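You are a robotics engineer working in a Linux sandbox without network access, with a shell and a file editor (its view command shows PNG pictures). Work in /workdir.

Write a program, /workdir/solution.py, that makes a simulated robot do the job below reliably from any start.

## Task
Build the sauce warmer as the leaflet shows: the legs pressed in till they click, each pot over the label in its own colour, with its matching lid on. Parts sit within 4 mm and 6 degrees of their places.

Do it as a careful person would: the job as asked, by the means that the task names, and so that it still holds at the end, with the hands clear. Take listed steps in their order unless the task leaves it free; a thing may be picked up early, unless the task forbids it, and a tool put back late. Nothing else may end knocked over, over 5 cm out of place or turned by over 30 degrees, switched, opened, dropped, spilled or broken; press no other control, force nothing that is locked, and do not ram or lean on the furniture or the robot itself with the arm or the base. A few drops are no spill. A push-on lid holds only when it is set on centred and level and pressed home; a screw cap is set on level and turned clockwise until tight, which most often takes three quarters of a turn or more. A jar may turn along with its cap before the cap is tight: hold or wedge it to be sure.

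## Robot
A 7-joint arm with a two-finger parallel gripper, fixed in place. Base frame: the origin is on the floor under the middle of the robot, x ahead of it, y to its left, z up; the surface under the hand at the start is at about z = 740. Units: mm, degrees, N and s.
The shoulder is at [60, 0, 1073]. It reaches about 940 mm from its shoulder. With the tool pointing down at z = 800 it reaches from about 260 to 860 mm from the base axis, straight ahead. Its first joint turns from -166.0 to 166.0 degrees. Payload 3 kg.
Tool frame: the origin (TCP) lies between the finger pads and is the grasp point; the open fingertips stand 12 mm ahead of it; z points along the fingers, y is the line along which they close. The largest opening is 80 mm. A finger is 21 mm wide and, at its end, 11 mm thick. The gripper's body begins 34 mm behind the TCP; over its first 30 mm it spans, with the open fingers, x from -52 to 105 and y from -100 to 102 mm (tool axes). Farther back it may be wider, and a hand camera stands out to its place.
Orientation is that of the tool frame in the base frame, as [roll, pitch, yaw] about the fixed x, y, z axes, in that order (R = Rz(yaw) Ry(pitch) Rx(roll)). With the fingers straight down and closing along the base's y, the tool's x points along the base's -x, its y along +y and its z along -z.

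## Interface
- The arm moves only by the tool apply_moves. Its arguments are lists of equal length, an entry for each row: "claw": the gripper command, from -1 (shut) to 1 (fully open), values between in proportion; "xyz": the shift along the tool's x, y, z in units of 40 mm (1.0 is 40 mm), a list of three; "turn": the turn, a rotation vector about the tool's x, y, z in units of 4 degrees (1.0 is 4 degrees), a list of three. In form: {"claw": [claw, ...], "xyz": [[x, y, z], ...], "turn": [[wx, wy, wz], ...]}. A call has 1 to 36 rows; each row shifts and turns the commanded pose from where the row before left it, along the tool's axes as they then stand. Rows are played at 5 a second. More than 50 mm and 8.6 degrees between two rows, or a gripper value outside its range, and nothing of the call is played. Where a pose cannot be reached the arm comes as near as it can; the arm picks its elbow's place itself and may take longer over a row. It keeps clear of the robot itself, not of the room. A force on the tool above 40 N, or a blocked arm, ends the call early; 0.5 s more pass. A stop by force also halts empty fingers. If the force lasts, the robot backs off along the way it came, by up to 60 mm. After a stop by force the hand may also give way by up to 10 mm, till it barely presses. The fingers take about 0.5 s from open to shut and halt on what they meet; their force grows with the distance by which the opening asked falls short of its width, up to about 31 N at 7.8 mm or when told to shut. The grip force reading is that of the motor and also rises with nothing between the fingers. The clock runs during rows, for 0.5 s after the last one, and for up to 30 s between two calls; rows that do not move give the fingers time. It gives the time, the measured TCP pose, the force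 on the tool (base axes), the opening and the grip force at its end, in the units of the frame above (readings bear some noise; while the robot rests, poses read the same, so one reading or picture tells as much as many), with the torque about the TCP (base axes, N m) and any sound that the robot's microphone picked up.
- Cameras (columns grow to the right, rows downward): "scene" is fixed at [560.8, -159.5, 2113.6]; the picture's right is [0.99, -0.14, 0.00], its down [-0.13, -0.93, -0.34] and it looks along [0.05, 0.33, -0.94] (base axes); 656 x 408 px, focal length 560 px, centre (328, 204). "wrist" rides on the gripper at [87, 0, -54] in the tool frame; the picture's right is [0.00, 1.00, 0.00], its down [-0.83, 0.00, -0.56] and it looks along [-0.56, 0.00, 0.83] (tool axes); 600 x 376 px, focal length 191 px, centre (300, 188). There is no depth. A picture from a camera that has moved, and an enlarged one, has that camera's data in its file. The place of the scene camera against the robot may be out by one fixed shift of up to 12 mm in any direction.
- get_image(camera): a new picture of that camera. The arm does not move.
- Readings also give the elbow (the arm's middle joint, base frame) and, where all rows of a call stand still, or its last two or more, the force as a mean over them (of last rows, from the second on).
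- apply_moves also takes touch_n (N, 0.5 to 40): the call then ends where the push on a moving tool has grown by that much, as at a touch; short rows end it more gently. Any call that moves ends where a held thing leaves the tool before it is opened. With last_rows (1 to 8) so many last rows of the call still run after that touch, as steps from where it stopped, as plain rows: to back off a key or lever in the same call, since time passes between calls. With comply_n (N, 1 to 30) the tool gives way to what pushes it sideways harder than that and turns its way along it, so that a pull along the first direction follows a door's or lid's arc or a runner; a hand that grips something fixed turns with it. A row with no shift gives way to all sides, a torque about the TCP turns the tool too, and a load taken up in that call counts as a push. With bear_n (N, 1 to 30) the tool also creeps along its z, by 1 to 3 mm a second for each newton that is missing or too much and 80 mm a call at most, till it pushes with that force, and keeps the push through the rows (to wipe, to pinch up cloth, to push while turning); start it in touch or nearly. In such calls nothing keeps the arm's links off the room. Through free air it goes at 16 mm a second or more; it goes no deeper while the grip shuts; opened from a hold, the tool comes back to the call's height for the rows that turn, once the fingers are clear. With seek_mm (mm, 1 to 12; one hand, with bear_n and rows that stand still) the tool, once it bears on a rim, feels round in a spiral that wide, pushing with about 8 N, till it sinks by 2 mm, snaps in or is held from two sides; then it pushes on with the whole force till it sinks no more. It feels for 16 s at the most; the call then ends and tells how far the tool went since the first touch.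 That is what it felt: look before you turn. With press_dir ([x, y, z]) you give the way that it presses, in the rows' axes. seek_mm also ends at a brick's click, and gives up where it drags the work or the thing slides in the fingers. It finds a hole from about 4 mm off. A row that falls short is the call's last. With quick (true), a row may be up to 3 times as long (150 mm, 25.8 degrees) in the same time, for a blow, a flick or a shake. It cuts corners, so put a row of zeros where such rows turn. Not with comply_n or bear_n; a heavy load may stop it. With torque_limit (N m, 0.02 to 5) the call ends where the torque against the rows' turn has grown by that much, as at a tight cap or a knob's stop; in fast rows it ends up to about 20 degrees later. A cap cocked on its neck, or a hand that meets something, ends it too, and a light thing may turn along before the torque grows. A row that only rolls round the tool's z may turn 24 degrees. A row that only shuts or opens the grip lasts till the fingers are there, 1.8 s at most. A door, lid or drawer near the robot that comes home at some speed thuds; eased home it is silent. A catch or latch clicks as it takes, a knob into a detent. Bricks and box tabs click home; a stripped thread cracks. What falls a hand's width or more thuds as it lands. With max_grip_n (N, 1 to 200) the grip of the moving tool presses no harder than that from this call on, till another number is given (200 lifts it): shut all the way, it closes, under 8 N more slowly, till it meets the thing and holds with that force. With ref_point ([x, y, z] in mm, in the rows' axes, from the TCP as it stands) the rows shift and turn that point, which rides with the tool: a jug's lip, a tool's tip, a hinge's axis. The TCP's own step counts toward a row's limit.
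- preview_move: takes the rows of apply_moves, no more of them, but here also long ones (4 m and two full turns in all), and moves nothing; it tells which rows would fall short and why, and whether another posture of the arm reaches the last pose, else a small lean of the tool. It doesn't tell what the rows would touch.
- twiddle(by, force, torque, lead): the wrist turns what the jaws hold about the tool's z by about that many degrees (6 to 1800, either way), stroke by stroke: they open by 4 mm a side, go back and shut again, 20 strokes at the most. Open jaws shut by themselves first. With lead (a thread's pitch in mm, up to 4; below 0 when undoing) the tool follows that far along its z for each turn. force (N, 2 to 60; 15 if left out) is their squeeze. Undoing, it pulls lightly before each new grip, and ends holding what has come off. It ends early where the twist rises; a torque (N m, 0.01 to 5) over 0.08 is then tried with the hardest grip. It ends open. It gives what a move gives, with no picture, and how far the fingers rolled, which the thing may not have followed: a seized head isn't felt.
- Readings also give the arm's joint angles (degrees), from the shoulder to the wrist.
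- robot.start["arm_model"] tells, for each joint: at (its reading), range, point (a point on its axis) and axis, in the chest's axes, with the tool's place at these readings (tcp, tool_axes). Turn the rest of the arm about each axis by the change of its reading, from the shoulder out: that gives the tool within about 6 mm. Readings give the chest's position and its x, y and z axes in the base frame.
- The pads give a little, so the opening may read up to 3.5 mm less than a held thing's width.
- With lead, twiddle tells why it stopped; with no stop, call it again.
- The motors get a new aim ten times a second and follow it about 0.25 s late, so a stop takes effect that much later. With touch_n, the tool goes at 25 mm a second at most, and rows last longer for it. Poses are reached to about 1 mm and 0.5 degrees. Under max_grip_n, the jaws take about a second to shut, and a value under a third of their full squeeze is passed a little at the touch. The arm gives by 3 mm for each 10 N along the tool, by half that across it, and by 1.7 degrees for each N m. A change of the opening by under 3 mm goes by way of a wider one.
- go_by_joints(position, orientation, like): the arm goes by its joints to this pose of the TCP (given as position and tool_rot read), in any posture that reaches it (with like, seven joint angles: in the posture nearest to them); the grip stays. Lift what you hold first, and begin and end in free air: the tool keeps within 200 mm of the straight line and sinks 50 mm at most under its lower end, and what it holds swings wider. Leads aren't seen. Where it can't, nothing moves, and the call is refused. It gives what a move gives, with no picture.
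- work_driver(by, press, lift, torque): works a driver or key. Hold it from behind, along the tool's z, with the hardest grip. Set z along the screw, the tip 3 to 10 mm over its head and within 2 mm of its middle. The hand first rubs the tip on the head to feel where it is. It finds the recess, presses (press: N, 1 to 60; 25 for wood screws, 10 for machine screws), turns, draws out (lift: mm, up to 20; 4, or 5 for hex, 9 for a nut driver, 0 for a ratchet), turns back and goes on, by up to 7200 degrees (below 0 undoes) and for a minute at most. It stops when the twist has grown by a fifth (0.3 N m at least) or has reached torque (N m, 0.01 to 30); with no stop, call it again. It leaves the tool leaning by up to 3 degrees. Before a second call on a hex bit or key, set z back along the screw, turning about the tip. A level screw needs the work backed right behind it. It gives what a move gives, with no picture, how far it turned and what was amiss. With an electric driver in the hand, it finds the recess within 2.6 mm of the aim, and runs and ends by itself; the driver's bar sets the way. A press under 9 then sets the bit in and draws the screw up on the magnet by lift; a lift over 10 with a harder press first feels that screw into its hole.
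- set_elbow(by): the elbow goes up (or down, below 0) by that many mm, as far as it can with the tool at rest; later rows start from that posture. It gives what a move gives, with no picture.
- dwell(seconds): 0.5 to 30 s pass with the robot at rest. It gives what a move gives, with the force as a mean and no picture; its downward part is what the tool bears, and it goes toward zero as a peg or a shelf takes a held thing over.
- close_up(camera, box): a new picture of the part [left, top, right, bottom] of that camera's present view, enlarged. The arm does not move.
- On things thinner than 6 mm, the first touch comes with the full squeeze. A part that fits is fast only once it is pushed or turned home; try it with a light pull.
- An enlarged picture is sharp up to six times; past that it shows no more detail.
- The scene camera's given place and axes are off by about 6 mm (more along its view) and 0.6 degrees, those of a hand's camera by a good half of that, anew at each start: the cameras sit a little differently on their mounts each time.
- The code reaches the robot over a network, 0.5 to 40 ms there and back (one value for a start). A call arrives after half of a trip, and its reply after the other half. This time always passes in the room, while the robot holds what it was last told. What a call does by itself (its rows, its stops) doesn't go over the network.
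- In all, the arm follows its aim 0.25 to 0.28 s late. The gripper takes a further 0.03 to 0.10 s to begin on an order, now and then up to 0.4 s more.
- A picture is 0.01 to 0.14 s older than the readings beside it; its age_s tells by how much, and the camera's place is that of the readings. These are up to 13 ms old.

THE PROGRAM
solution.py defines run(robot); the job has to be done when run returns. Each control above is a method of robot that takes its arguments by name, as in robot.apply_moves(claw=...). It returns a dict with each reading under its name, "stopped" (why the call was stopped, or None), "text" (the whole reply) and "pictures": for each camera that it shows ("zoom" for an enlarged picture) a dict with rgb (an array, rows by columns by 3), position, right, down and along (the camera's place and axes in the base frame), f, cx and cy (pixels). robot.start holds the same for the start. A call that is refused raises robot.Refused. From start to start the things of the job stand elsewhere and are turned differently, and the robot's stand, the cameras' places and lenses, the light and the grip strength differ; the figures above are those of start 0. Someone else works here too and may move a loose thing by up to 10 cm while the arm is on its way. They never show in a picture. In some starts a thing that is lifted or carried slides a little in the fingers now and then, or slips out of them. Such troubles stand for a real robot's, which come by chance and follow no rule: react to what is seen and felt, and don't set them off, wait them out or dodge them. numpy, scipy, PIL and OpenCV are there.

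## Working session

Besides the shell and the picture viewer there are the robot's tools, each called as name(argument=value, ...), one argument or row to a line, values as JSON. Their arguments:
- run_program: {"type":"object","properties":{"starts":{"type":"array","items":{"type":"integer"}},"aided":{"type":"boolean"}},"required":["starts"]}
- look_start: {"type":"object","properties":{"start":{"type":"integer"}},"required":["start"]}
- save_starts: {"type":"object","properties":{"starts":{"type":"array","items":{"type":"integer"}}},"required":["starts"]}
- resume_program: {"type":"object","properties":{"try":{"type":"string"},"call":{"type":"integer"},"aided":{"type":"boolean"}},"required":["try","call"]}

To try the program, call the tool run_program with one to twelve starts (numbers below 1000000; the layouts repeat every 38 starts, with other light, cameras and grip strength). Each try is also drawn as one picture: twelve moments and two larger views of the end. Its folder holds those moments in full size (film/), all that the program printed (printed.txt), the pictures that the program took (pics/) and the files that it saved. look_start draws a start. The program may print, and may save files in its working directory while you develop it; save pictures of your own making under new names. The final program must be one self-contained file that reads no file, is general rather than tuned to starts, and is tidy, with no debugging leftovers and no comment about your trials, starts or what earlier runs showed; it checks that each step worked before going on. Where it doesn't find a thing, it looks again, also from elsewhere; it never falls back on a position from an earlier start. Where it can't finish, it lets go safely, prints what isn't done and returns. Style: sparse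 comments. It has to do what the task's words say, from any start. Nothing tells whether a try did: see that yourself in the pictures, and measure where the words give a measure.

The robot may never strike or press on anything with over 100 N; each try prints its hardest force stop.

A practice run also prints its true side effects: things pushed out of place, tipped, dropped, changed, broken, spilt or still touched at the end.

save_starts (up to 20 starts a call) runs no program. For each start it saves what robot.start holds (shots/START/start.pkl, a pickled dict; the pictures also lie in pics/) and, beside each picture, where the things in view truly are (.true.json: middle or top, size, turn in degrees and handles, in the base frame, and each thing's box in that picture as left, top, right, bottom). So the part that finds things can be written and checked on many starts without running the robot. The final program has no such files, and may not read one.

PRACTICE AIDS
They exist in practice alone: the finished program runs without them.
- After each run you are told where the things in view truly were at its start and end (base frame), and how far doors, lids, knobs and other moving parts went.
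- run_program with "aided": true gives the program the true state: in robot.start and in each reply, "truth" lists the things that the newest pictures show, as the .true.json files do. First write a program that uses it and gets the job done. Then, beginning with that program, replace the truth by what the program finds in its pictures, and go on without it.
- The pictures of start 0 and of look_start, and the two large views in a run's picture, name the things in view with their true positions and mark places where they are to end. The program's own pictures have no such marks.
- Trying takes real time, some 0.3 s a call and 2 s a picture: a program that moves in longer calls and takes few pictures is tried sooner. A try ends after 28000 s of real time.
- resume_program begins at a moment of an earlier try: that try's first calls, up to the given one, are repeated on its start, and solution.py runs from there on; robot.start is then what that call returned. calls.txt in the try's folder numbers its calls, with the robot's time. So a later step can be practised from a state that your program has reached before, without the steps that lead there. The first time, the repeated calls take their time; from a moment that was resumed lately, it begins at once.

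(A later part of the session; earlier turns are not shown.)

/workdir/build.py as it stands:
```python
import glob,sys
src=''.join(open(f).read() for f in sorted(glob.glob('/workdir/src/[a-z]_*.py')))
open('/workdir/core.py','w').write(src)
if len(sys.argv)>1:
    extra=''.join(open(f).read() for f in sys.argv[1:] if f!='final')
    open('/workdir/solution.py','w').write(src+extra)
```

```bash
cd /workdir; cat src/f_scout.py
```

```text
# ---------------------------------------------------------------- finding things

SWEEPS = ([(35, 440, 0), (0, 440, 0), (-35, 440, 0), (-25, 650, 0), (0, 650, 0), (25, 650, 0)],
          [(48, 560, 80), (12, 540, 80), (-18, 540, -70), (-48, 560, -70)])
WARMER_LOOKS = ((0, 258, 0), (-85, 168, 0), (0, 128, 0), (90, 168, 0), (175, 178, 0), (175, 138, 20))
PART_LOOKS = ((-75, 125, 0), (0, 125, 0), (75, 125, 0))
SMALL = ("tealight", "pot", "lid")


def log(*a):
    pass


class Scout:
    """Keeps the picture of the world up to date."""

    def __init__(self, robot):
        self.arm, self.world = Arm(robot), World()
        scene = robot.start["pictures"]["scene"]
        position, along = np.array(scene["position"]), np.array(scene["along"])
        self.middle = position + along * (TABLE - position[2]) / along[2]
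        self.chart = self.first_views = self.load = self.held = self.bound_for = None

    def travel(self, goal, rest=2):
        load = None if self.load is None else self.load.beads(self.held)
        berths = [post(p.T, 75, p.solids()[-1][6]) for p in self.world.loose(*SMALL) if p is not self.load]
        solids = np.vstack([self.world.solids(self.load)] + berths)
        self.arm.move(route(self.arm.aim, goal, self.arm.gap, solids, load), 35, rest)

    def survey(self):
        """Finds everything, or finds it again; looks from other places too if something is missing."""
        world, views = self.world, []
        for sweep in SWEEPS:
            for offset, radius, turn in sweep:
                yaw = azimuth(self.middle) + offset
                self.travel(hand_pose(apply(pose(*SHOULDER[:2], 1090, yaw), (radius, 0, 0)), yaw + turn))
                views.append(self.arm.look())
            if self.first_views is None:
                self.first_views = list(views)
                self.arm.eye.balance(views)
            if self.find_warmer(views):
                self.chart = Chart(list(views), world.base[:2, 3], 660, 3)
                self.find_trays(views)
                self.find_parts(views)
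                if all(part.T is not None for part in world.parts):
                    return
        if world.base is None:
            raise Setback("the base wasn't found")

    def find_warmer(self, views):
        world = self.world
        if world.base is not None and self.check_warmer(self.nearest(views, world.base)):
            return True
        chart = Chart(views, self.middle, 640, 5)
        base, score = chart.find(BASE_TEMPLATE, np.arange(0, 360, 8))
        leaflet, sure = chart.find(LEAFLET_TEMPLATE, np.arange(0, 360, 4))
        log('base', score, 'leaflet', sure)
        if score < 0.4:
            return False
        if sure > 0.4:
            world.leaflet = leaflet
        if world.base is not None:
            world.move_warmer(shifted(base, z=BASE_TOP) @ inverse(world.base))
            return self.check_warmer(self.look_round_warmer(), search=10)
        world.base = shifted(base, z=BASE_TOP)
        return self.calibrate(self.look_round_warmer())

    def look_round(self, place, looks, points, margin):
        """Close pictures of a place from several sides."""
        views, facing, solids = [], azimuth(place[:3, 3]), self.world.solids()
        for turn, height, tilt in looks:
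            for lift, pull in sorted(grid(*[(0, 30, 60, 100, 150)] * 2), key=sum):
                T = hand_pose(apply(pose(*place[:3, 3], facing), (-pull, 0, height + lift)), facing + turn, tilt)
                if strain(T) < 3 and clearance(T[None], 80, solids)[0] > 25:
                    self.travel(T)
                    views.append(self.arm.look(apply(place, points), margin))
                    break
        return views

    def look_round_warmer(self):
        return self.look_round(self.world.base, WARMER_LOOKS, grid((-145, 145), (-64, 64), (0,)), 8)

    def calibrate(self, views):
        """Measures the base and the camera's seat together, and reads the labels."""
        world = self.world
        world.base, found = fit(views, base_outline(), world.base, LEVEL, widths=(8, 7, 6, 5, 4, 3, 2, 1.5, 1, 1), calibrate=True)
        log('calibrated', found, self.arm.eye.mount, world.base[:3, 3], yaw_of(world.base))
        if found < 0.6:
            world.base, self.arm.eye.mount = None, np.zeros(6)
            return False
        labels = [apply(world.base, np.pad(patch(34, 6, k * PITCH, LABEL_ROW), ((0, 0), (0, 1)))) for k in (-1, 0, 1)]
        shares = {c: [sum(v.share(c, points) or 0 for v in views) for points in labels] for c in COLOURS}
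        world.labels = max(permutations(COLOURS), key=lambda order: sum(shares[c][k] for k, c in enumerate(order)))
        log(world.labels)
        return True

    def find_trays(self, views):
        world, chart = self.world, Chart(views, self.world.base[:2, 3], 660, 4)
        world.trays = []
        for _ in range(2):
            tray, score = chart.find(TRAY_TEMPLATE, np.arange(0, 180, 6), chart.beyond(world.trays, 230))
            log('tray', score, tray[:2, 3], yaw_of(tray))
            if score > 0.4:
                world.trays.append(tray)
        plate = world.every("plate")[0]
        if plate.seat is None and not self.confirm(plate, views):
            T, score = chart.find(plate_template(TABLE + 21), np.arange(0, 180, 6))
            plate.T = shifted(T, z=TABLE + 16)
            log('plate', score)
            if score < 0.4 or not self.confirm(plate, views):
                plate.T = None
        if plate.seat is None and plate.T is not None:
            rack, score = Chart(views, plate.T[:2, 3], 260, 2).find(RACK_TEMPLATE, yaw_of(plate.T) + np.arange(-6, 7, 3))
            rack, found = fit(self.nearest(views, rack, 3), RACK_OUTLINE, shifted(rack, z=TABLE + 26), LEVEL, 7)
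            log('rack', score, found, (inverse(plate.T) @ rack)[:2, 3])
            if score > 0.4:
                world.rack = rack

    def find_parts(self, views):
        world = self.world
        open_pots = [pot for k, pot in world.seated("pot").items() if k not in world.seated("lid")]
        for part in world.loose(*SMALL) + open_pots:
            if part.fallen or not self.confirm(part, views):
                part.T = part.seat = None
        for part in world.lost(*SMALL):
            if part.misses < 2:
                part.T = self.seek(part, views)
        spare = self.find_legs(views)
        for part in world.lost(*KINDS):
            self.hunt(part, views)
        if len(views) > len(SWEEPS[0]):
            for part in world.lost(*SMALL):
                part.T = self.seek(part, views)
            for leg, T in zip(world.lost("leg"), spare):
                leg.T = T

    def find_legs(self, views):
        """Finds the legs that stand in the rack; returns its other places, the likeliest first."""
        world = self.world
        if world.rack is None:
            return []
        places = [world.rack @ pose(x, 0, -18) for x in RACK_PLACES]
        log('legs', np.array([[fit(self.nearest(views, T, 3), OUTLINES["leg"], T, *a)[1] for T in places] for a in ((STANDING / 5,), (LEANING, 1.5))]).ravel())
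        fits = sorted((max(fit(self.nearest(views, T, 3), OUTLINES["leg"], T, *how)[1] for how in ((STANDING / 5,), (LEANING, 1.5))), k)
                      for k, T in enumerate(places))
        for leg in world.every("leg"):
            if leg.seat is None:
                leg.T = places[fits.pop()[1]] if fits[-1][0] > 0.55 else None
        return [places[k] for _, k in fits[::-1]]

    @staticmethod
    def nearest(views, T, n=2):
        views = [v for v in views if v.sees(v.project(T[None, None, :3, 3])).all()]
        return sorted(views, key=lambda v: apart(v.camera(), T))[:n]

    def confirm(self, part, views):
        if part.T is None:
            return False
        T, found = fit(self.nearest(views, part.T), OUTLINES[part.kind], part.T, LEVEL if part.kind == "plate" else STANDING, 4)
        log('confirm', part.name, found, T[:3, 3], (T - part.T)[:2, 3])
        if found > 0.5:
            part.T = T
        return found > 0.5

    def seek(self, part, views):
        taken = [p.T for p in self.world.parts if p.T is not None]
        best = (0.2, None)
        for _ in range(3):
            T, score = self.chart.find(part_template(part.kind, part.colour, TABLE + 2), allowed=self.chart.beyond(taken, 35))
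            taken.append(T)
            if score > 0.3:
                T, found = fit(self.nearest(views, T), OUTLINES[part.kind], shifted(T, z=self.world.floor(T)), STANDING, 4)
                log('   candidate', part.name, score, found, T[:3, 3])
                best = max(best, (score * found * (found > 0.5), T), key=lambda b: b[0])
        log('seek', part.name, best[0], None if best[1] is None else best[1][:3, 3])
        return best[1]

    def suspects(self, part, views):
        """The likeliest places for a part that has fallen, by colour and by what has changed."""
        world, places = self.world, []
        for view, earlier in zip(views, self.first_views):
            view.compare(earlier)
        hulls = [p.hull(p.T) for p in world.parts if p.T is not None and p.kind != "plate"]
        chart = Chart([v.without(hulls) for v in views[:len(self.first_views)]], world.base[:2, 3], 660, 3)
        levels = [TABLE + 2, BASE_TOP] + [BASE_TOP + PLATE_SEAT + 5] * (len(world.seated("leg")) == 4)
        yaws = (0.0,) if part.kind in SMALL else np.arange(0, 180, 8)
        for _ in range(3):
            finds = [(*chart.find(fallen_template(part.kind, part.colour, z), yaws, chart.beyond(places, 55)), z) for z in levels]
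            T, score, z = max(finds, key=lambda f: f[1])
            log('suspect', part.name, score, T[:2, 3], z)
            if score > 0.35 and all(apart(T, P) > 25 for P in places):
                yield shifted(T, z=z)
            places.append(T)
        if self.bound_for is not None and self.bound_for[0] is part:
            yield self.bound_for[1]

    def hunt(self, part, views):
        """Looks closely at each likely place for the part, which may be standing, leaning or lying."""
        spec = KINDS[part.kind]
        rests = [(0, spec.middle, 0)] + [(lean, height, yaw) for lean, height in spec.rests
                                         for yaw in range(0, 360, 24 if part.kind in SMALL else 180)]
        for place in self.suspects(part, views):
            close = [v.vivid() for v in self.look_round(place, PART_LOOKS, [(0, 0, 20)], 150 if part.kind == "plate" else 65)]

            def fitted(T, search):
                return fit_about((0, 0, spec.middle), close, ALL_ROUND[part.kind], T, np.array(spec.doubt), search)

            floor, level = self.world.floor(place), place[2, 3]
            fits = [fitted(pose(*place[:2, 3], z + height, yaw_of(place) + yaw) @ pitched(lean) @ pose(z=-spec.middle), 13)
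                    for z in [floor] + [level] * int(abs(level - floor) > 5) for lean, height, yaw in rests]
            T, found = max((fitted(T, 4) for T, _ in sorted(fits, key=lambda f: -f[1])[:3]), key=lambda f: f[1])
            log('hunt', part.name, found, apply(T, (0, 0, spec.middle)), lean_of(T), heading(T))
            if found > 0.5:
                part.T, part.floor = T, self.world.floor(T)
                return

    def load_hull(self):
        return [] if self.load is None else [self.load.hull(self.arm.tool @ self.held)]

    def pin_down(self, part, search=8, slack=0.0):
        """Measures a part from just above it; returns how far it was from where it was thought to be, or None."""
        outline = OUTLINES[part.kind]
        view = self.arm.look(apply(part.T, outline[:, :3]), search + 4).without(self.load_hull())
        T, found = fit([view], outline, part.T, LEVEL if part.kind == "plate" else STANDING, search)
        if part.kind == "leg" and found < 0.6:
            T, found = max((T, found), fit([view], outline, part.T, LEANING, 1.5), key=lambda f: f[1])
        log('pin', part.name, found, T[:3, 3], (T - part.T)[:2, 3], yaw_of(T))
        if found < 0.4:
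            return None
        off = apart(T, part.T)
        if off > slack:
            part.T = T
        return off

    def check_warmer(self, views, slack=1.0, search=4):
        """Measures the warmer by its uppermost flat part and follows it if it has moved by more than slack."""
        world = self.world
        plate = world.seated("plate").get(0)
        hulls = [p.hull(p.T) for kind in (("pot", "lid") if plate else ("leg",)) for p in world.seated(kind).values()]
        hulls += self.load_hull()
        if plate:
            before, outline = plate.T, plate_outline(pins=False)
        else:
            before = world.base
            outline = base_outline([k for k in range(4) if k not in world.seated("leg")],
                                   [k for k in range(3) if k not in world.seated("tealight")])
        T, found = fit([v.without(hulls) for v in views], outline, before, LEVEL * (1, 1, 1, 1, 1, 0.3), search)
        log('warmer', found, (T - before)[:2, 3], wrap(yaw_of(T) - yaw_of(before)))
        if found > 0.45 and max(apart(T @ pose(x), before @ pose(x)) for x in (-110, 110)) > slack:
            world.move_warmer(T @ inverse(before))
        return found > 0.45
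```

```bash
cd /workdir; cat src/g_job.py devlog.py x_drop.py
```

```text
# ---------------------------------------------------------------- the job

STEPS = [(kind, k) for kind, n in (("tealight", 3), ("leg", 4), ("plate", 1), ("pot", 3), ("lid", 3)) for k in range(n)]
ENTRY = {"tealight": 6, "leg": 14, "plate": 12, "pot": 38, "lid": 7}
HELD_OUTLINES = dict(OUTLINES, leg=np.vstack([OUTLINES["leg"], circle(6, 0, side=1)]),
                     tealight=np.vstack([OUTLINES["tealight"], circle(18.5, 0.2, side=1)]))
FEELS = [(0, 0)] * 3 + [(r * np.cos(a), r * np.sin(a)) for r, n in ((1.3, 6), (2.5, 10)) for a in np.arange(n) * 2 * np.pi / n]
SLIDES = [(drop, 0) for drop in (0, 3, 6, 9, 12, -4)] + [(0, pitch) for pitch in (-12, -6, 6, 12)]
AWKWARD = 9.0


class Job(Scout):
    def __init__(self, robot):
        super().__init__(robot)
        self.grip = self.subject = None

    # ------------------------------------------------------------ handling

    def holding(self):
        return self.load is not None and abs(self.arm.gap - self.grip.width) < 3.5

    def check_hold(self):
        """Measures how the load sits between the fingers."""
        arm, part = self.arm, self.load
        if not self.holding():
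            raise Setback(f"the {part.name} isn't held any more")
        outline, expected = HELD_OUTLINES[part.kind], arm.tool @ self.held
        view = arm.look(apply(expected, outline[:, :3]), 12)
        pivot = inverse(self.held)[:3, 3]
        spread = np.array((2, 2, 2, 1.5, 1.5, 0.8) if part.kind == "plate" else (0.5, 0.3, 1, 0, 1.5, 0))
        fits = [(*fit_about(pivot, [view], outline, shifted(arm.tool @ pitched(pitch) @ self.held, z=-drop), spread, 3, (2, 1.5, 1.2, 1, 1)),
                 0.005 * abs(drop) + 0.008 * abs(pitch)) for drop, pitch in SLIDES]
        T, found, _ = max(fits, key=lambda f: f[1] - f[2])
        change = inverse(expected) @ T
        log('hold', part.name, found, change[:3, 3], Rotation.from_matrix(change[:3, :3]).as_rotvec(degrees=True))
        if found < 0.45:
            if part.misses < 2:
                raise Setback(f"the {part.name} sits badly in the fingers")
        elif part.kind in ("leg", "plate") or np.linalg.norm(change[:3, 3]) > 2.2 or lean_of(change) > 4:
            self.held = inverse(arm.tool) @ T

    def check_support(self, kind, k, slack):
        """Measures what the load is to be set on."""
        if kind == "lid":
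            seen = self.pin_down(self.world.seated("pot")[k], 3, slack) is not None
        else:
            seen = self.check_warmer([self.arm.look()], slack)
        if not seen and self.load.misses < 2:
            raise Setback(f"the place for the {self.load.name} isn't where it was")

    def locate(self, part, search):
        off = self.pin_down(part, search)
        if off is None:
            raise Setback(f"the {part.name} isn't where it was")
        return off

    def reach_for(self, part, target, height):
        """Plans a grip and goes to above it."""
        cost, grip = plan_grip(part, target, self.world.solids(part))
        if grip is None:
            raise Setback(f"there is no room to grip the {part.name}")
        log('grip', part.name, cost, 'tilt', np.degrees(np.arcsin(grip.tool[2, 0])), np.array(wrist_of(grip.tool)[1:]), grip.opening)
        self.arm.claw, self.grip = grip.opening / 40 - 1, grip
        self.travel(shifted(grip.tool, z=height))
        return grip

    def descend(self, part, goal, height, leeway):
        """Lowers the open fingers round a part, by touch; they may end up to leeway short."""
        arm = self.arm
        part.bad_grips += (goal,)
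        arm.settle(shifted(goal, z=height), 0.9, 20)
        if arm.lower(arm.aim[2, 3] - goal[2, 3], 5, 5):
            if arm.tool[2, 3] > goal[2, 3] + leeway:
                raise Setback(f"the fingers met something above the {part.name}")
            arm.rise(0.8)
        part.bad_grips = part.bad_grips[:-1]

    def pick(self, part, target):
        arm, self.subject = self.arm, part
        if part.fallen:
            self.stand_up(part)
            if self.load is not None:
                return
        height = 130 if part.kind == "plate" else 70
        for _ in range(3):
            grip = self.reach_for(part, target, height)
            relative = inverse(part.T) @ grip.tool
            if self.locate(part, 8) < 2.5:
                break
        self.descend(part, part.T @ relative, height - 25, 11 if part.kind == "plate" else 1.5)
        if self.locate(part, 4) > 3.5:
            raise Setback(f"the {part.name} has moved")
        arm.open_to(0)
        log('at grip', (inverse(part.T @ relative) @ arm.tool)[:3, 3], 'gap', arm.gap)
        held = inverse(arm.tool) @ part.T
        if part.kind != "plate":
            held[:3, :3] = inverse(grip.local)[:3, :3]
        held[1, 3] = inverse(grip.local)[1, 3]
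        self.lift(part, held)

    def lift(self, part, held):
        self.load, self.held = part, held
        if not self.holding():
            part.bad_grips += (self.grip.tool,)
            raise Setback(f"the {part.name} wasn't gripped")
        way = (self.arm.tool @ held)[:3, 2] if part.kind == "leg" else np.array([0, 0, 1])
        self.arm.move([shifted(self.arm.aim, *35 * way)], 12, 1)

    def stand_up(self, part):
        """Swings a fallen part upright in a grip so light that it acts as a hinge. A leg stays in the hand."""
        arm = self.arm
        grip = self.reach_for(part, None, 70)
        self.descend(part, grip.tool, 40, 2.5)
        arm.open_to(0, force=1)
        log('hinge', (inverse(grip.tool) @ arm.tool)[:3, 3], 'gap', arm.gap)
        if abs(arm.gap - grip.width) > 3 or arm.play(list(grip.swing[1:]) + [grip.swing[-1]] * 2):
            part.bad_grips += (grip.tool,)
            raise Setback(f"the {part.name} couldn't be stood up")
        T = pose(*arm.tool[:2, 3], part.floor, np.degrees(np.arctan2(-arm.tool[0, 1], arm.tool[1, 1])))
        log('swung', arm.tool[:3, 3], 'gap', arm.gap)
        if part.kind == "leg":
            arm.open_to(0)
            part.T = None
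            self.lift(part, inverse(arm.tool) @ T)
            self.check_hold()
        else:
            self.load = part
            self.let_go(T, None)

    def bring(self, target, height):
        """Carries the load to above a place; returns the turn about the vertical that it is to have there."""
        part = self.load
        cost, tool = best_pose(target, inverse(self.held), turns_of(part.kind), self.grip.width + 10,
                               self.world.solids(part), wrist_of(self.arm.tool)[2])
        if not np.isfinite(cost):
            raise Setback(f"there is no room to set the {part.name} down")
        self.travel(shifted(tool, z=height))
        return inverse(target) @ tool @ self.held

    def let_go(self, T, seat):
        part = self.load
        self.arm.open_to(self.grip.width + 14)
        part.T, part.seat, self.load = T, seat, None
        self.arm.rise(130 if part.kind == "plate" else 70, 15, 2)

    def insert(self, k):
        """Sets the load into its seat, feeling round for it if it lands on the rim."""
        arm, world, part = self.arm, self.world, self.load
        kind, entry = part.kind, ENTRY[part.kind]
        self.bound_for = part, world.seat(kind, k)
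        turn = self.bring(world.seat(kind, k), entry + 22)
        for n, offset in enumerate(FEELS):
            if n in (0, 2):
                arm.move([shifted(arm.aim, z=18 * (n > 0))], 10, 1)
                self.check_hold()
                self.check_support(kind, k, 1.0 * (n == 0))
            goal = world.seat(kind, k) @ turn @ inverse(self.held)
            arm.settle(shifted(goal, *offset, entry + 3))
            log('above', n, (arm.tool - goal)[:3, 3])
            touched = arm.lower(entry + 12, 6, 2.5)
            log('set', part.name, touched, (arm.tool - goal)[:3, 3], arm.heard)
            if not self.holding():
                raise Setback(f"the {part.name} isn't held any more")
            if touched and arm.tool[2, 3] - goal[2, 3] < 2.5:
                break
            arm.rise(max(goal[2, 3] + entry + 3 - arm.aim[2, 3], 3), 6)
        else:
            raise Setback(f"the {part.name} doesn't go in")
        if kind == "lid" or kind == "leg" and "snap" not in arm.heard:
            arm.lower(8, 12, 1.5)
            log('pressed', part.name, (arm.tool - goal)[:3, 3], arm.heard)
        self.let_go(world.seat(kind, k) @ turn, None)
        if self.locate(part, 4) > 3:
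            raise Setback(f"the {part.name} doesn't sit in its place")
        part.seat = k

    def put_down(self, spot):
        """Sets the load on a bare place, or a leg into the rack."""
        arm = self.arm
        goal = spot @ self.bring(spot, 28) @ inverse(self.held)
        for offset in FEELS[2:] if self.load.kind == "leg" else FEELS[:1]:
            arm.settle(shifted(goal, *offset, 22))
            if arm.lower(34, 5, 2.5) and arm.tool[2, 3] < goal[2, 3] + 13:
                return self.let_go(spot @ pose(*(inverse(spot) @ arm.tool @ self.held)[:2, 3]), None)
            arm.rise(8)
        raise Setback(f"the {self.load.name} found no footing")

    # ------------------------------------------------------------ making room

    def free_spot(self, part):
        """The nearest bare place from which the part is easy to take, even beside the finished warmer."""
        world, chart = self.world, self.chart
        solids = world.solids(part, finished=True)
        spots = chart.xy[::7, ::7][chart.response([("wood", TABLE, annulus(0, 50), 1.0)], 0)[::7, ::7] > 0.85]
        spots = np.vstack([spots] + [apply(tray, grid((-60, 0, 60), (-100, -50, 0, 50, 100), (0,)))[:, :2] for tray in world.trays])
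        room = np.min([distance(np.insert(spots, 2, TABLE, 1), thing) for thing in solids], 0)
        reach = np.linalg.norm(spots - SHOULDER[:2], axis=1)
        cost = np.linalg.norm(spots - part.T[:2, 3], axis=1) + 6 * np.maximum(90 - room, 0) + 3 * np.maximum(abs(reach - 500) - 150, 0)
        for xy in spots[room > 42][np.argsort(cost[room > 42])][:25]:
            spot = pose(*xy, world.floor(pose(*xy)))
            if plan_grip(Part(part.kind, "", spot), None, solids)[0] < 2 and plan_grip(part, spot, world.solids(part))[1]:
                return spot
        return None

    def set_aside(self, part):
        spot = self.free_spot(part)
        log('aside', part.name, part.T[:2, 3], None if spot is None else spot[:3, 3])
        if spot is not None:
            self.pick(part, spot)
            self.put_down(spot)

    def clear_round_warmer(self):
        """Moves the pots and lids that the finished warmer would leave no room to take."""
        world = self.world
        for part in world.loose("pot", "lid"):
            later = plan_grip(part, None, world.solids(part, finished=True))[0]
            if later > 4 and plan_grip(part, None, world.solids(part))[0] < later - 2.5:
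                self.set_aside(part)

    def make_room(self, part, cost):
        """Moves the part to a handier place, or the neighbour that is in the way, if that helps."""
        world = self.world
        options = [(plan_grip(part, None, world.solids(part))[0], part)] if part.kind in SMALL else []
        for other in world.loose(*SMALL):
            if other is not part and apart(other.T, part.T) < 220:
                taking = plan_grip(other, None, world.solids(other))[0]
                options.append((max(taking, plan_grip(part, None, world.solids(part, other))[0]) + 1, other))
        easier, chosen = min(options, key=lambda o: o[0], default=(np.inf, None))
        if easier < cost - 3:
            self.set_aside(chosen)

    # ------------------------------------------------------------ the leaflet's steps

    def remaining(self):
        return [(kind, k) for kind, k in STEPS if k not in self.world.seated(kind)]

    def colour_for(self, kind, k):
        return self.world.labels[k] if kind in ("pot", "lid") else ""

    def choose(self, kind, k):
        world = self.world
        parts = [p for p in world.loose(kind) if p.colour == self.colour_for(kind, k)]
        if not parts:
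            raise Setback(f"no {Part(kind, self.colour_for(kind, k)).name} was found")
        options = [(plan_grip(p, world.seat(kind, k), world.solids(p))[0], p) for p in parts]
        astray = [(cost, p) for cost, p in options if cost < AWKWARD and (p.fallen or world.floor(p.T) > TRAY_FLOOR)]
        return min(astray or options, key=lambda o: o[0])

    def do_step(self, kind, k):
        if kind in ("leg", "plate") and k == 0:
            self.clear_round_warmer()
        cost, part = self.choose(kind, k)
        for _ in range(2):
            if cost > AWKWARD:
                self.make_room(part, cost)
                cost, part = self.choose(kind, k)
        self.pick(part, self.world.seat(kind, k))
        self.insert(k)

    def inspect(self):
        """Checks the finished warmer from several sides."""
        world = self.world
        views = self.look_round(world.seat("lid", 1), PART_LOOKS, grid((-135, 135), (-45, 45), (0,)), 12)
        if not self.check_warmer(views):
            raise Setback("the warmer isn't where it was")
        for k, lid in world.seated("lid").items():
            seat = world.seat("lid", k, measured=False)
            T, found = fit_about((0, 0, 10), views, OUTLINES["lid"], seat, np.array([3, 3, 1.5, 2, 2, 0]), 4)
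            log('inspect', lid.name, found, (T - seat)[:3, 3], lean_of(T))
            if found < 0.35 or np.linalg.norm((T - seat)[:3, 3]) > 4 or lean_of(T) > 6:
                self.subject, self.bound_for, lid.seat = lid, (lid, seat), None
                raise Setback(f"the {lid.name} doesn't sit in its place")

    # ------------------------------------------------------------ getting over setbacks

    def resting_place(self, part):
        if part.kind in SMALL:
            spot = self.free_spot(part)
            return part.T if spot is None else spot
        if part.T is not None:
            return part.T
        places = [self.world.rack @ pose(x, 0, -18) for x in RACK_PLACES]
        return max(places, key=lambda T: min((apart(T, leg.T) for leg in self.world.loose("leg")), default=0))

    def free_hand(self):
        """Sets down what is still held, and lifts the open hand clear."""
        arm = self.arm
        arm.play([arm.aim])
        if self.holding():
            try:
                arm.rise(40, 12)
                self.put_down(self.resting_place(self.load))
            except Setback:
                arm.lower(250, 5, 5)
        self.load = None
        if self.grip is not None:
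            arm.open_to(max(self.grip.opening, arm.gap))
        arm.play(path(arm.aim, shifted(arm.aim, z=max(950 - arm.aim[2, 3], 20)), 18))
        arm.claw = 1.0

    def build(self):
        for _ in range(10):
            try:
                self.survey()
                while self.remaining():
                    self.do_step(*self.remaining()[0])
                self.inspect()
                return True
            except Setback as setback:
                print("Setback:", setback)
                log("SETBACK", setback)
                self.free_hand()
                part, self.subject = self.subject, None
                if part is not None and part.seat is None:
                    part.T, part.misses = None, part.misses + 1
        return False


def run(robot):
    job = Job(robot)
    if job.build():
        print("Done.")
    else:
        missing = [f"{Part(kind, job.colour_for(kind, k)).name} {k + 1}" for kind, k in job.remaining()]
        print("Not done:", ", ".join(missing) or "the last check")


# ---- development logging only
np.set_printoptions(suppress=True, precision=2, linewidth=200)
import pickle as _pk, time as _time
_LOG = open('log.txt', 'w'); _STATE = {'n': 0, 't': 0}; _CALLS = []
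def log(*a):
    print(f"[{_STATE['n']} {_STATE['t']:.0f}s]", *[f'{x:.2f}' if isinstance(x, float) else x for x in a], file=_LOG, flush=True)
class _Spy:
    def __init__(s, r):
        s.r = r; s.start = r.start; s.Refused = r.Refused; s.known = []; s.note(r.start)
    def note(s, rep):
        p = rep.get('position')
        if p is not None: s.p = np.array(p); s.gap = rep['finger_gap']; _STATE['t'] = rep['t']
        T = rep.get('truth') or []
        for t in T:
            same = [k for k in s.known if k['name'] == t['name']]
            d = lambda k: np.linalg.norm(np.subtract(k['centre'], t['centre']))
            if same and min(map(d, same)) < 2.5 and min(same, key=d).get('tilt') == t.get('tilt'): continue
            far = np.linalg.norm(np.array(t['centre']) - s.p) > 70
            if same and far and (len(same) >= {'tealight': 3, 'warmer leg': 4}.get(t['name'], 1)): log('   TRUTH', t['name'], t['centre'], 'yaw', t.get('yaw'), 'tilt', t.get('tilt'), 'was', min(same, key=d)['centre'], 'tcp', s.p)
            if far: s.known.append(t)
    def __getattr__(s, name):
        def call(**kw):
            rep = getattr(s.r, name)(**kw); _STATE['n'] += 1
            s.note(rep)
            if rep.get('stopped') and 'changed by as much' not in rep['stopped']: log('   STOP', rep['stopped'])
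            if rep.get('heard'): log('   HEARD', rep['heard'])
            _CALLS.append((_STATE['n'], name, kw, {k: v for k, v in rep.items() if k not in ('pictures', 'text')}))
            return rep
        return call
_run = run
def run(robot):
    try:
        _run(_Spy(robot))
    finally:
        _pk.dump(_CALLS, open('calls.pkl', 'wb')); log('end')
_FITS = []; _fit = fit; _look = Arm.look; _NPIC = [0]
def _look2(self, *a, **k):
    v = _look(self, *a, **k); v.index = _NPIC[0]; v.gap = self.gap; _NPIC[0] += 1; return v
Arm.look = _look2
def fit(views, outline, start, *a, **k):
    import sys
    r = _fit(views, outline, start, *a, **k); fr = sys._getframe(1); part = fr.f_locals.get('part')
    if not views: return r
    _FITS.append(dict(who=fr.f_code.co_name, name=getattr(part, 'name', ''), kind=getattr(part, 'kind', ''), seat=getattr(part, 'seat', None), views=[(v.index, v.tool, v.gap) for v in views], outline=outline, start=start, args=a, kw=k, out=r,
                      mount=views[0].eye.mount.copy(), gain=views[0].eye.gain.copy(), n=_STATE['n']))
    return r
_run2 = run
def run(robot):
    try:
        _run2(robot)
    finally:
        _pk.dump(_FITS, open('fits.pkl', 'wb'))
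_run3 = run
def run(robot):
    try:
        _run3(robot)
    except Exception:
        import traceback; log('CRASH', traceback.format_exc()); print('CRASH')

# drops chosen parts on purpose, to practise the recovery
_bring=Job.bring
def _bring2(j,target,height):
    p=j.load; w=j.world; a=j.arm
    if not hasattr(j,'rng'): j.rng=np.random.default_rng(int(abs(w.base[0,3])*1000)); j.todo=list(DROPS)
    rng=j.rng; kind=p.kind
    if kind in j.todo and rng.uniform()<(1 if len([1 for k in j.remaining() if k[0]==kind])<=j.todo.count(kind) else .5) and p.T is not None and j.bound_for and j.bound_for[0] is p:
        S=w.solids(p)
        for _ in range(600):
            u=rng.uniform(0.1,.9); xy=p.T[:3,3]*(1-u)+target[:3,3]*u+rng.normal(0,40+_/8,3)
            spot=pose(*xy[:2],900); spot[2,3]=w.floor(spot)
            tilt={'leg':rng.uniform(8,20),'lid':rng.uniform(85,100),'plate':0}.get(kind,rng.uniform(60,72))
            T=spot@pose(0,0,{'leg':10,'lid':75,'plate':40}.get(kind,34),rng.uniform(0,360))@pitched(tilt)@inverse(j.held)
            room=min([distance(spot[:3,3],s) for s in S if s[6]>spot[2,3]+1])
            ok=j.chart.score([("wood+green+slate+pale",TABLE,annulus(0,110),1.0)],*xy[:2],0)
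            z=T[:3,2]; c,st,_=wrist_of(T)
            if room>(25 if kind!='plate' else 0) and ok>.85 and strain(T)<1 and st<670 and clearance(T[None],70,S,p.beads(j.held))[0]>8 and (kind in('leg','plate') or abs(z@unit(np.cross((0,0,1),c-SHOULDER)))>.6*np.hypot(*z[:2]) and T[2,0]>0): break
        else: log('no spot',kind); return _bring(j,target,height)
        j.todo.remove(kind)
        j.travel(shifted(T,z=60)); a.move([T],10,2); a.open_to(j.grip.width+22); a.rise(60,20,3); a.open_to(0); log('LAID',p.name,spot[:3,3])
        raise Setback('dropped on purpose')
    return _bring(j,target,height)
Job.bring=_bring2
DROPS=['leg','leg']; STEPS=STEPS[:7]; Job.inspect=lambda j:None
```

```bash
cd /workdir; python3 build.py devlog.py x_drop.py; tail -1 solution.py; nproc
```

```text
DROPS=['leg','leg']; STEPS=STEPS[:7]; Job.inspect=lambda j:None
2
```

run_program(
  starts=[37,40,43],
  aided=true,
)

```text
start 37: the program ran to its end; ended at 1559 s after 857 calls; force stops 0; side effects: none; picture: runs/027_start37/film.png
truly, at the start (base frame, mm): slate base middle [404.0, 410.0, 751.0], turned -46.0 degrees; warmer plate middle [155.0, 677.0, 758.0], turned 46.0 degrees; tealight middle [647.0, 343.0, 752.0], turned 26.0 degrees; red sauce pot middle [701.0, 183.0, 769.0], turned -36.0 degrees; red pot lid middle [552.0, 437.0, 755.0], turned 95.0 degrees; tealight middle [394.0, 584.0, 748.0], turned 168.0 degrees; black sauce pot middle [811.0, 350.0, 765.0], turned -119.0 degrees; black pot lid middle [566.0, 148.0, 759.0], turned 135.0 degrees; tealight middle [798.0, 152.0, 748.0], turned -35.0 degrees; pink sauce pot middle [333.0, 251.0, 765.0], turned -150.0 degrees; pink pot lid middle [634.0, 235.0, 759.0], turned 31.0 degrees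; warmer leg middle [173.0, 536.0, 800.0], turned 136.0 degrees; warmer leg middle [214.0, 580.0, 800.0], turned 136.0 degrees; warmer leg middle [255.0, 623.0, 800.0], turned 136.0 degrees; warmer leg middle [297.0, 667.0, 800.0], turned 136.0 degrees; green leg tray middle [180.0, 653.0, 753.0], turned -44.0 degrees
truly, at the end (base frame, mm): slate base middle [408.0, 408.0, 751.0], turned -46.0 degrees; warmer plate middle [277.0, 632.0, 758.0], turned 43.0 degrees; tealight middle [471.0, 356.0, 764.0], turned 39.0 degrees; red sauce pot middle [701.0, 183.0, 769.0], turned -36.0 degrees; red pot lid middle [552.0, 437.0, 755.0], turned 95.0 degrees; tealight middle [356.0, 474.0, 764.0], turned 167.0 degrees; black sauce pot middle [811.0, 350.0, 765.0], turned -119.0 degrees; black pot lid middle [566.0, 148.0, 759.0], turned 135.0 degrees; tealight middle [414.0, 414.0, 764.0], turned 4.0 degrees; pink sauce pot middle [333.0, 251.0, 765.0], turned -150.0 degrees; pink pot lid middle [634.0, 235.0, 759.0], turned 31.0 degrees; warmer leg middle [303.0, 480.0, 800.0], turned -88.0 degrees; warmer leg middle [352.0, 527.0, 800.0], turned 125.0 degrees; warmer leg middle [475.0, 301.0, 800.0], turned 100.0 degrees; warmer leg middle [304.0, 458.0, 768.0], turned -105.0 degrees; green leg tray middle [264.0, 639.0, 753.0], turned -47.0 degrees
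Setback: dropped on purpose
Setback: the leg isn't held any more
Setback: dropped on purpose
Setback: the leg doesn't go in
Setback: the leg isn't where it was
Setback: the leg isn't where it was
Setback: the leg isn't where it was
Setback: the leg isn't where it was
Setback: a move ended early (the pose wasn't reached)
Setback: the leg isn't where it was
Not done: leg 4

start 40: the program ran to its end; ended at 1957 s after 1111 calls; force stops 1, the hardest at 40 N; side effects: none; picture: runs/027_start40/film.png
truly, at the start (base frame, mm): slate base middle [522.0, 351.0, 751.0], turned -52.0 degrees; warmer plate middle [258.0, 586.0, 758.0], turned 39.0 degrees; tealight middle [837.0, 180.0, 752.0], turned -143.0 degrees; red sauce pot middle [929.0, 67.0, 765.0], turned 47.0 degrees; red pot lid middle [533.0, 140.0, 755.0], turned 2.0 degrees; tealight middle [389.0, 216.0, 748.0], turned 136.0 degrees; black sauce pot middle [686.0, 390.0, 765.0], turned -167.0 degrees; black pot lid middle [709.0, 4.0, 759.0], turned 44.0 degrees; tealight middle [845.0, -34.0, 748.0], turned -101.0 degrees; pink sauce pot middle [452.0, 180.0, 765.0], turned -139.0 degrees; pink pot lid middle [754.0, 192.0, 759.0], turned 42.0 degrees; warmer leg middle [257.0, 443.0, 800.0], turned 129.0 degrees; warmer leg middle [304.0, 481.0, 800.0], turned 129.0 degrees; warmer leg middle [351.0, 519.0, 800.0], turned 129.0 degrees; warmer leg middle [397.0, 556.0, 800.0], turned 129.0 degrees
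truly, at the end (base frame, mm): slate base middle [522.0, 351.0, 751.0], turned -52.0 degrees; warmer plate middle [294.0, 579.0, 758.0], turned 30.0 degrees; tealight middle [578.0, 293.0, 764.0], turned -125.0 degrees; red sauce pot middle [929.0, 67.0, 765.0], turned 47.0 degrees; red pot lid middle [533.0, 140.0, 755.0], turned 2.0 degrees; tealight middle [479.0, 422.0, 764.0], turned 150.0 degrees; black sauce pot middle [686.0, 390.0, 765.0], turned -167.0 degrees; black pot lid middle [709.0, 4.0, 759.0], turned 44.0 degrees; tealight middle [528.0, 356.0, 764.0], turned -64.0 degrees; pink sauce pot middle [452.0, 180.0, 765.0], turned -139.0 degrees; pink pot lid middle [754.0, 192.0, 759.0], turned 42.0 degrees; warmer leg middle [425.0, 434.0, 800.0], turned 70.0 degrees; warmer leg middle [479.0, 509.0, 746.0], turned 125.0 degrees; warmer leg middle [308.0, 668.0, 750.0], turned 126.0 degrees; warmer leg middle [448.0, 517.0, 805.0], turned 125.0 degrees; green leg tray middle [317.0, 549.0, 753.0], turned -55.0 degrees
Setback: the leg doesn't go in
Setback: the leg sits badly in the fingers
Setback: dropped on purpose
Setback: the leg doesn't go in
Setback: the leg sits badly in the fingers
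Setback: a move ended early (stopped in row 6: the held thing left the tool; the commanded pose is now the measured one)
Setback: the leg isn't where it was
Setback: the leg isn't where it was
Setback: the leg isn't where it was
Setback: the leg isn't where it was
Not done: leg 2, leg 3, leg 4

start 43: the program ran to its end; ended at 884 s after 593 calls; force stops 0; side effects: none; picture: runs/027_start43/film.png
truly, at the start (base frame, mm): slate base middle [244.0, 540.0, 751.0], turned -45.0 degrees; warmer plate middle [-7.0, 794.0, 758.0], turned 43.0 degrees; tealight middle [261.0, 324.0, 748.0], turned -57.0 degrees; red sauce pot middle [620.0, 465.0, 765.0], turned 99.0 degrees; red pot lid middle [371.0, 325.0, 759.0], turned 136.0 degrees; tealight middle [181.0, 440.0, 748.0], turned 90.0 degrees; black sauce pot middle [360.0, 585.0, 765.0], turned -43.0 degrees; black pot lid middle [540.0, 180.0, 755.0], turned 37.0 degrees; tealight middle [212.0, 365.0, 748.0], turned 78.0 degrees; pink sauce pot middle [484.0, 110.0, 765.0], turned 57.0 degrees; pink pot lid middle [470.0, 276.0, 759.0], turned -129.0 degrees; warmer leg middle [3.0, 653.0, 800.0], turned 133.0 degrees; warmer leg middle [46.0, 694.0, 800.0], turned 133.0 degrees; warmer leg middle [90.0, 735.0, 800.0], turned 133.0 degrees; warmer leg middle [133.0, 776.0, 800.0], turned 133.0 degrees; green pot tray middle [467.0, 318.0, 747.0], turned -45.0 degrees
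truly, at the end (base frame, mm): slate base middle [243.0, 539.0, 751.0], turned -45.0 degrees; warmer plate middle [-7.0, 794.0, 758.0], turned 43.0 degrees; red sauce pot middle [620.0, 465.0, 765.0], turned 99.0 degrees; red pot lid middle [371.0, 325.0, 759.0], turned 136.0 degrees; tealight middle [191.0, 602.0, 764.0], turned 95.0 degrees; tealight middle [250.0, 545.0, 764.0], turned 83.0 degrees; pink sauce pot middle [484.0, 110.0, 765.0], turned 57.0 degrees; warmer leg middle [137.0, 608.0, 800.0], turned 121.0 degrees; warmer leg middle [157.0, 552.0, 768.0], turned 125.0 degrees; warmer leg middle [3.0, 712.0, 750.0], turned -42.0 degrees; warmer leg middle [185.0, 656.0, 800.0], turned 125.0 degrees; green leg tray middle [17.0, 769.0, 753.0], turned -47.0 degrees; warmer leaflet middle [477.0, 738.0, 873.0], turned -40.0 degrees; green pot tray middle [467.0, 318.0, 747.0], turned -45.0 degrees
Setback: dropped on purpose
Setback: dropped on purpose
Setback: the leg doesn't go in
Setback: the fingers met something above the leg
Setback: the fingers met something above the leg
Setback: there is no room to grip the leg
Setback: there is no room to grip the leg
Setback: there is no room to grip the leg
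Setback: there is no room to grip the leg
Setback: there is no room to grip the leg
Not done: leg 3, leg 4
```

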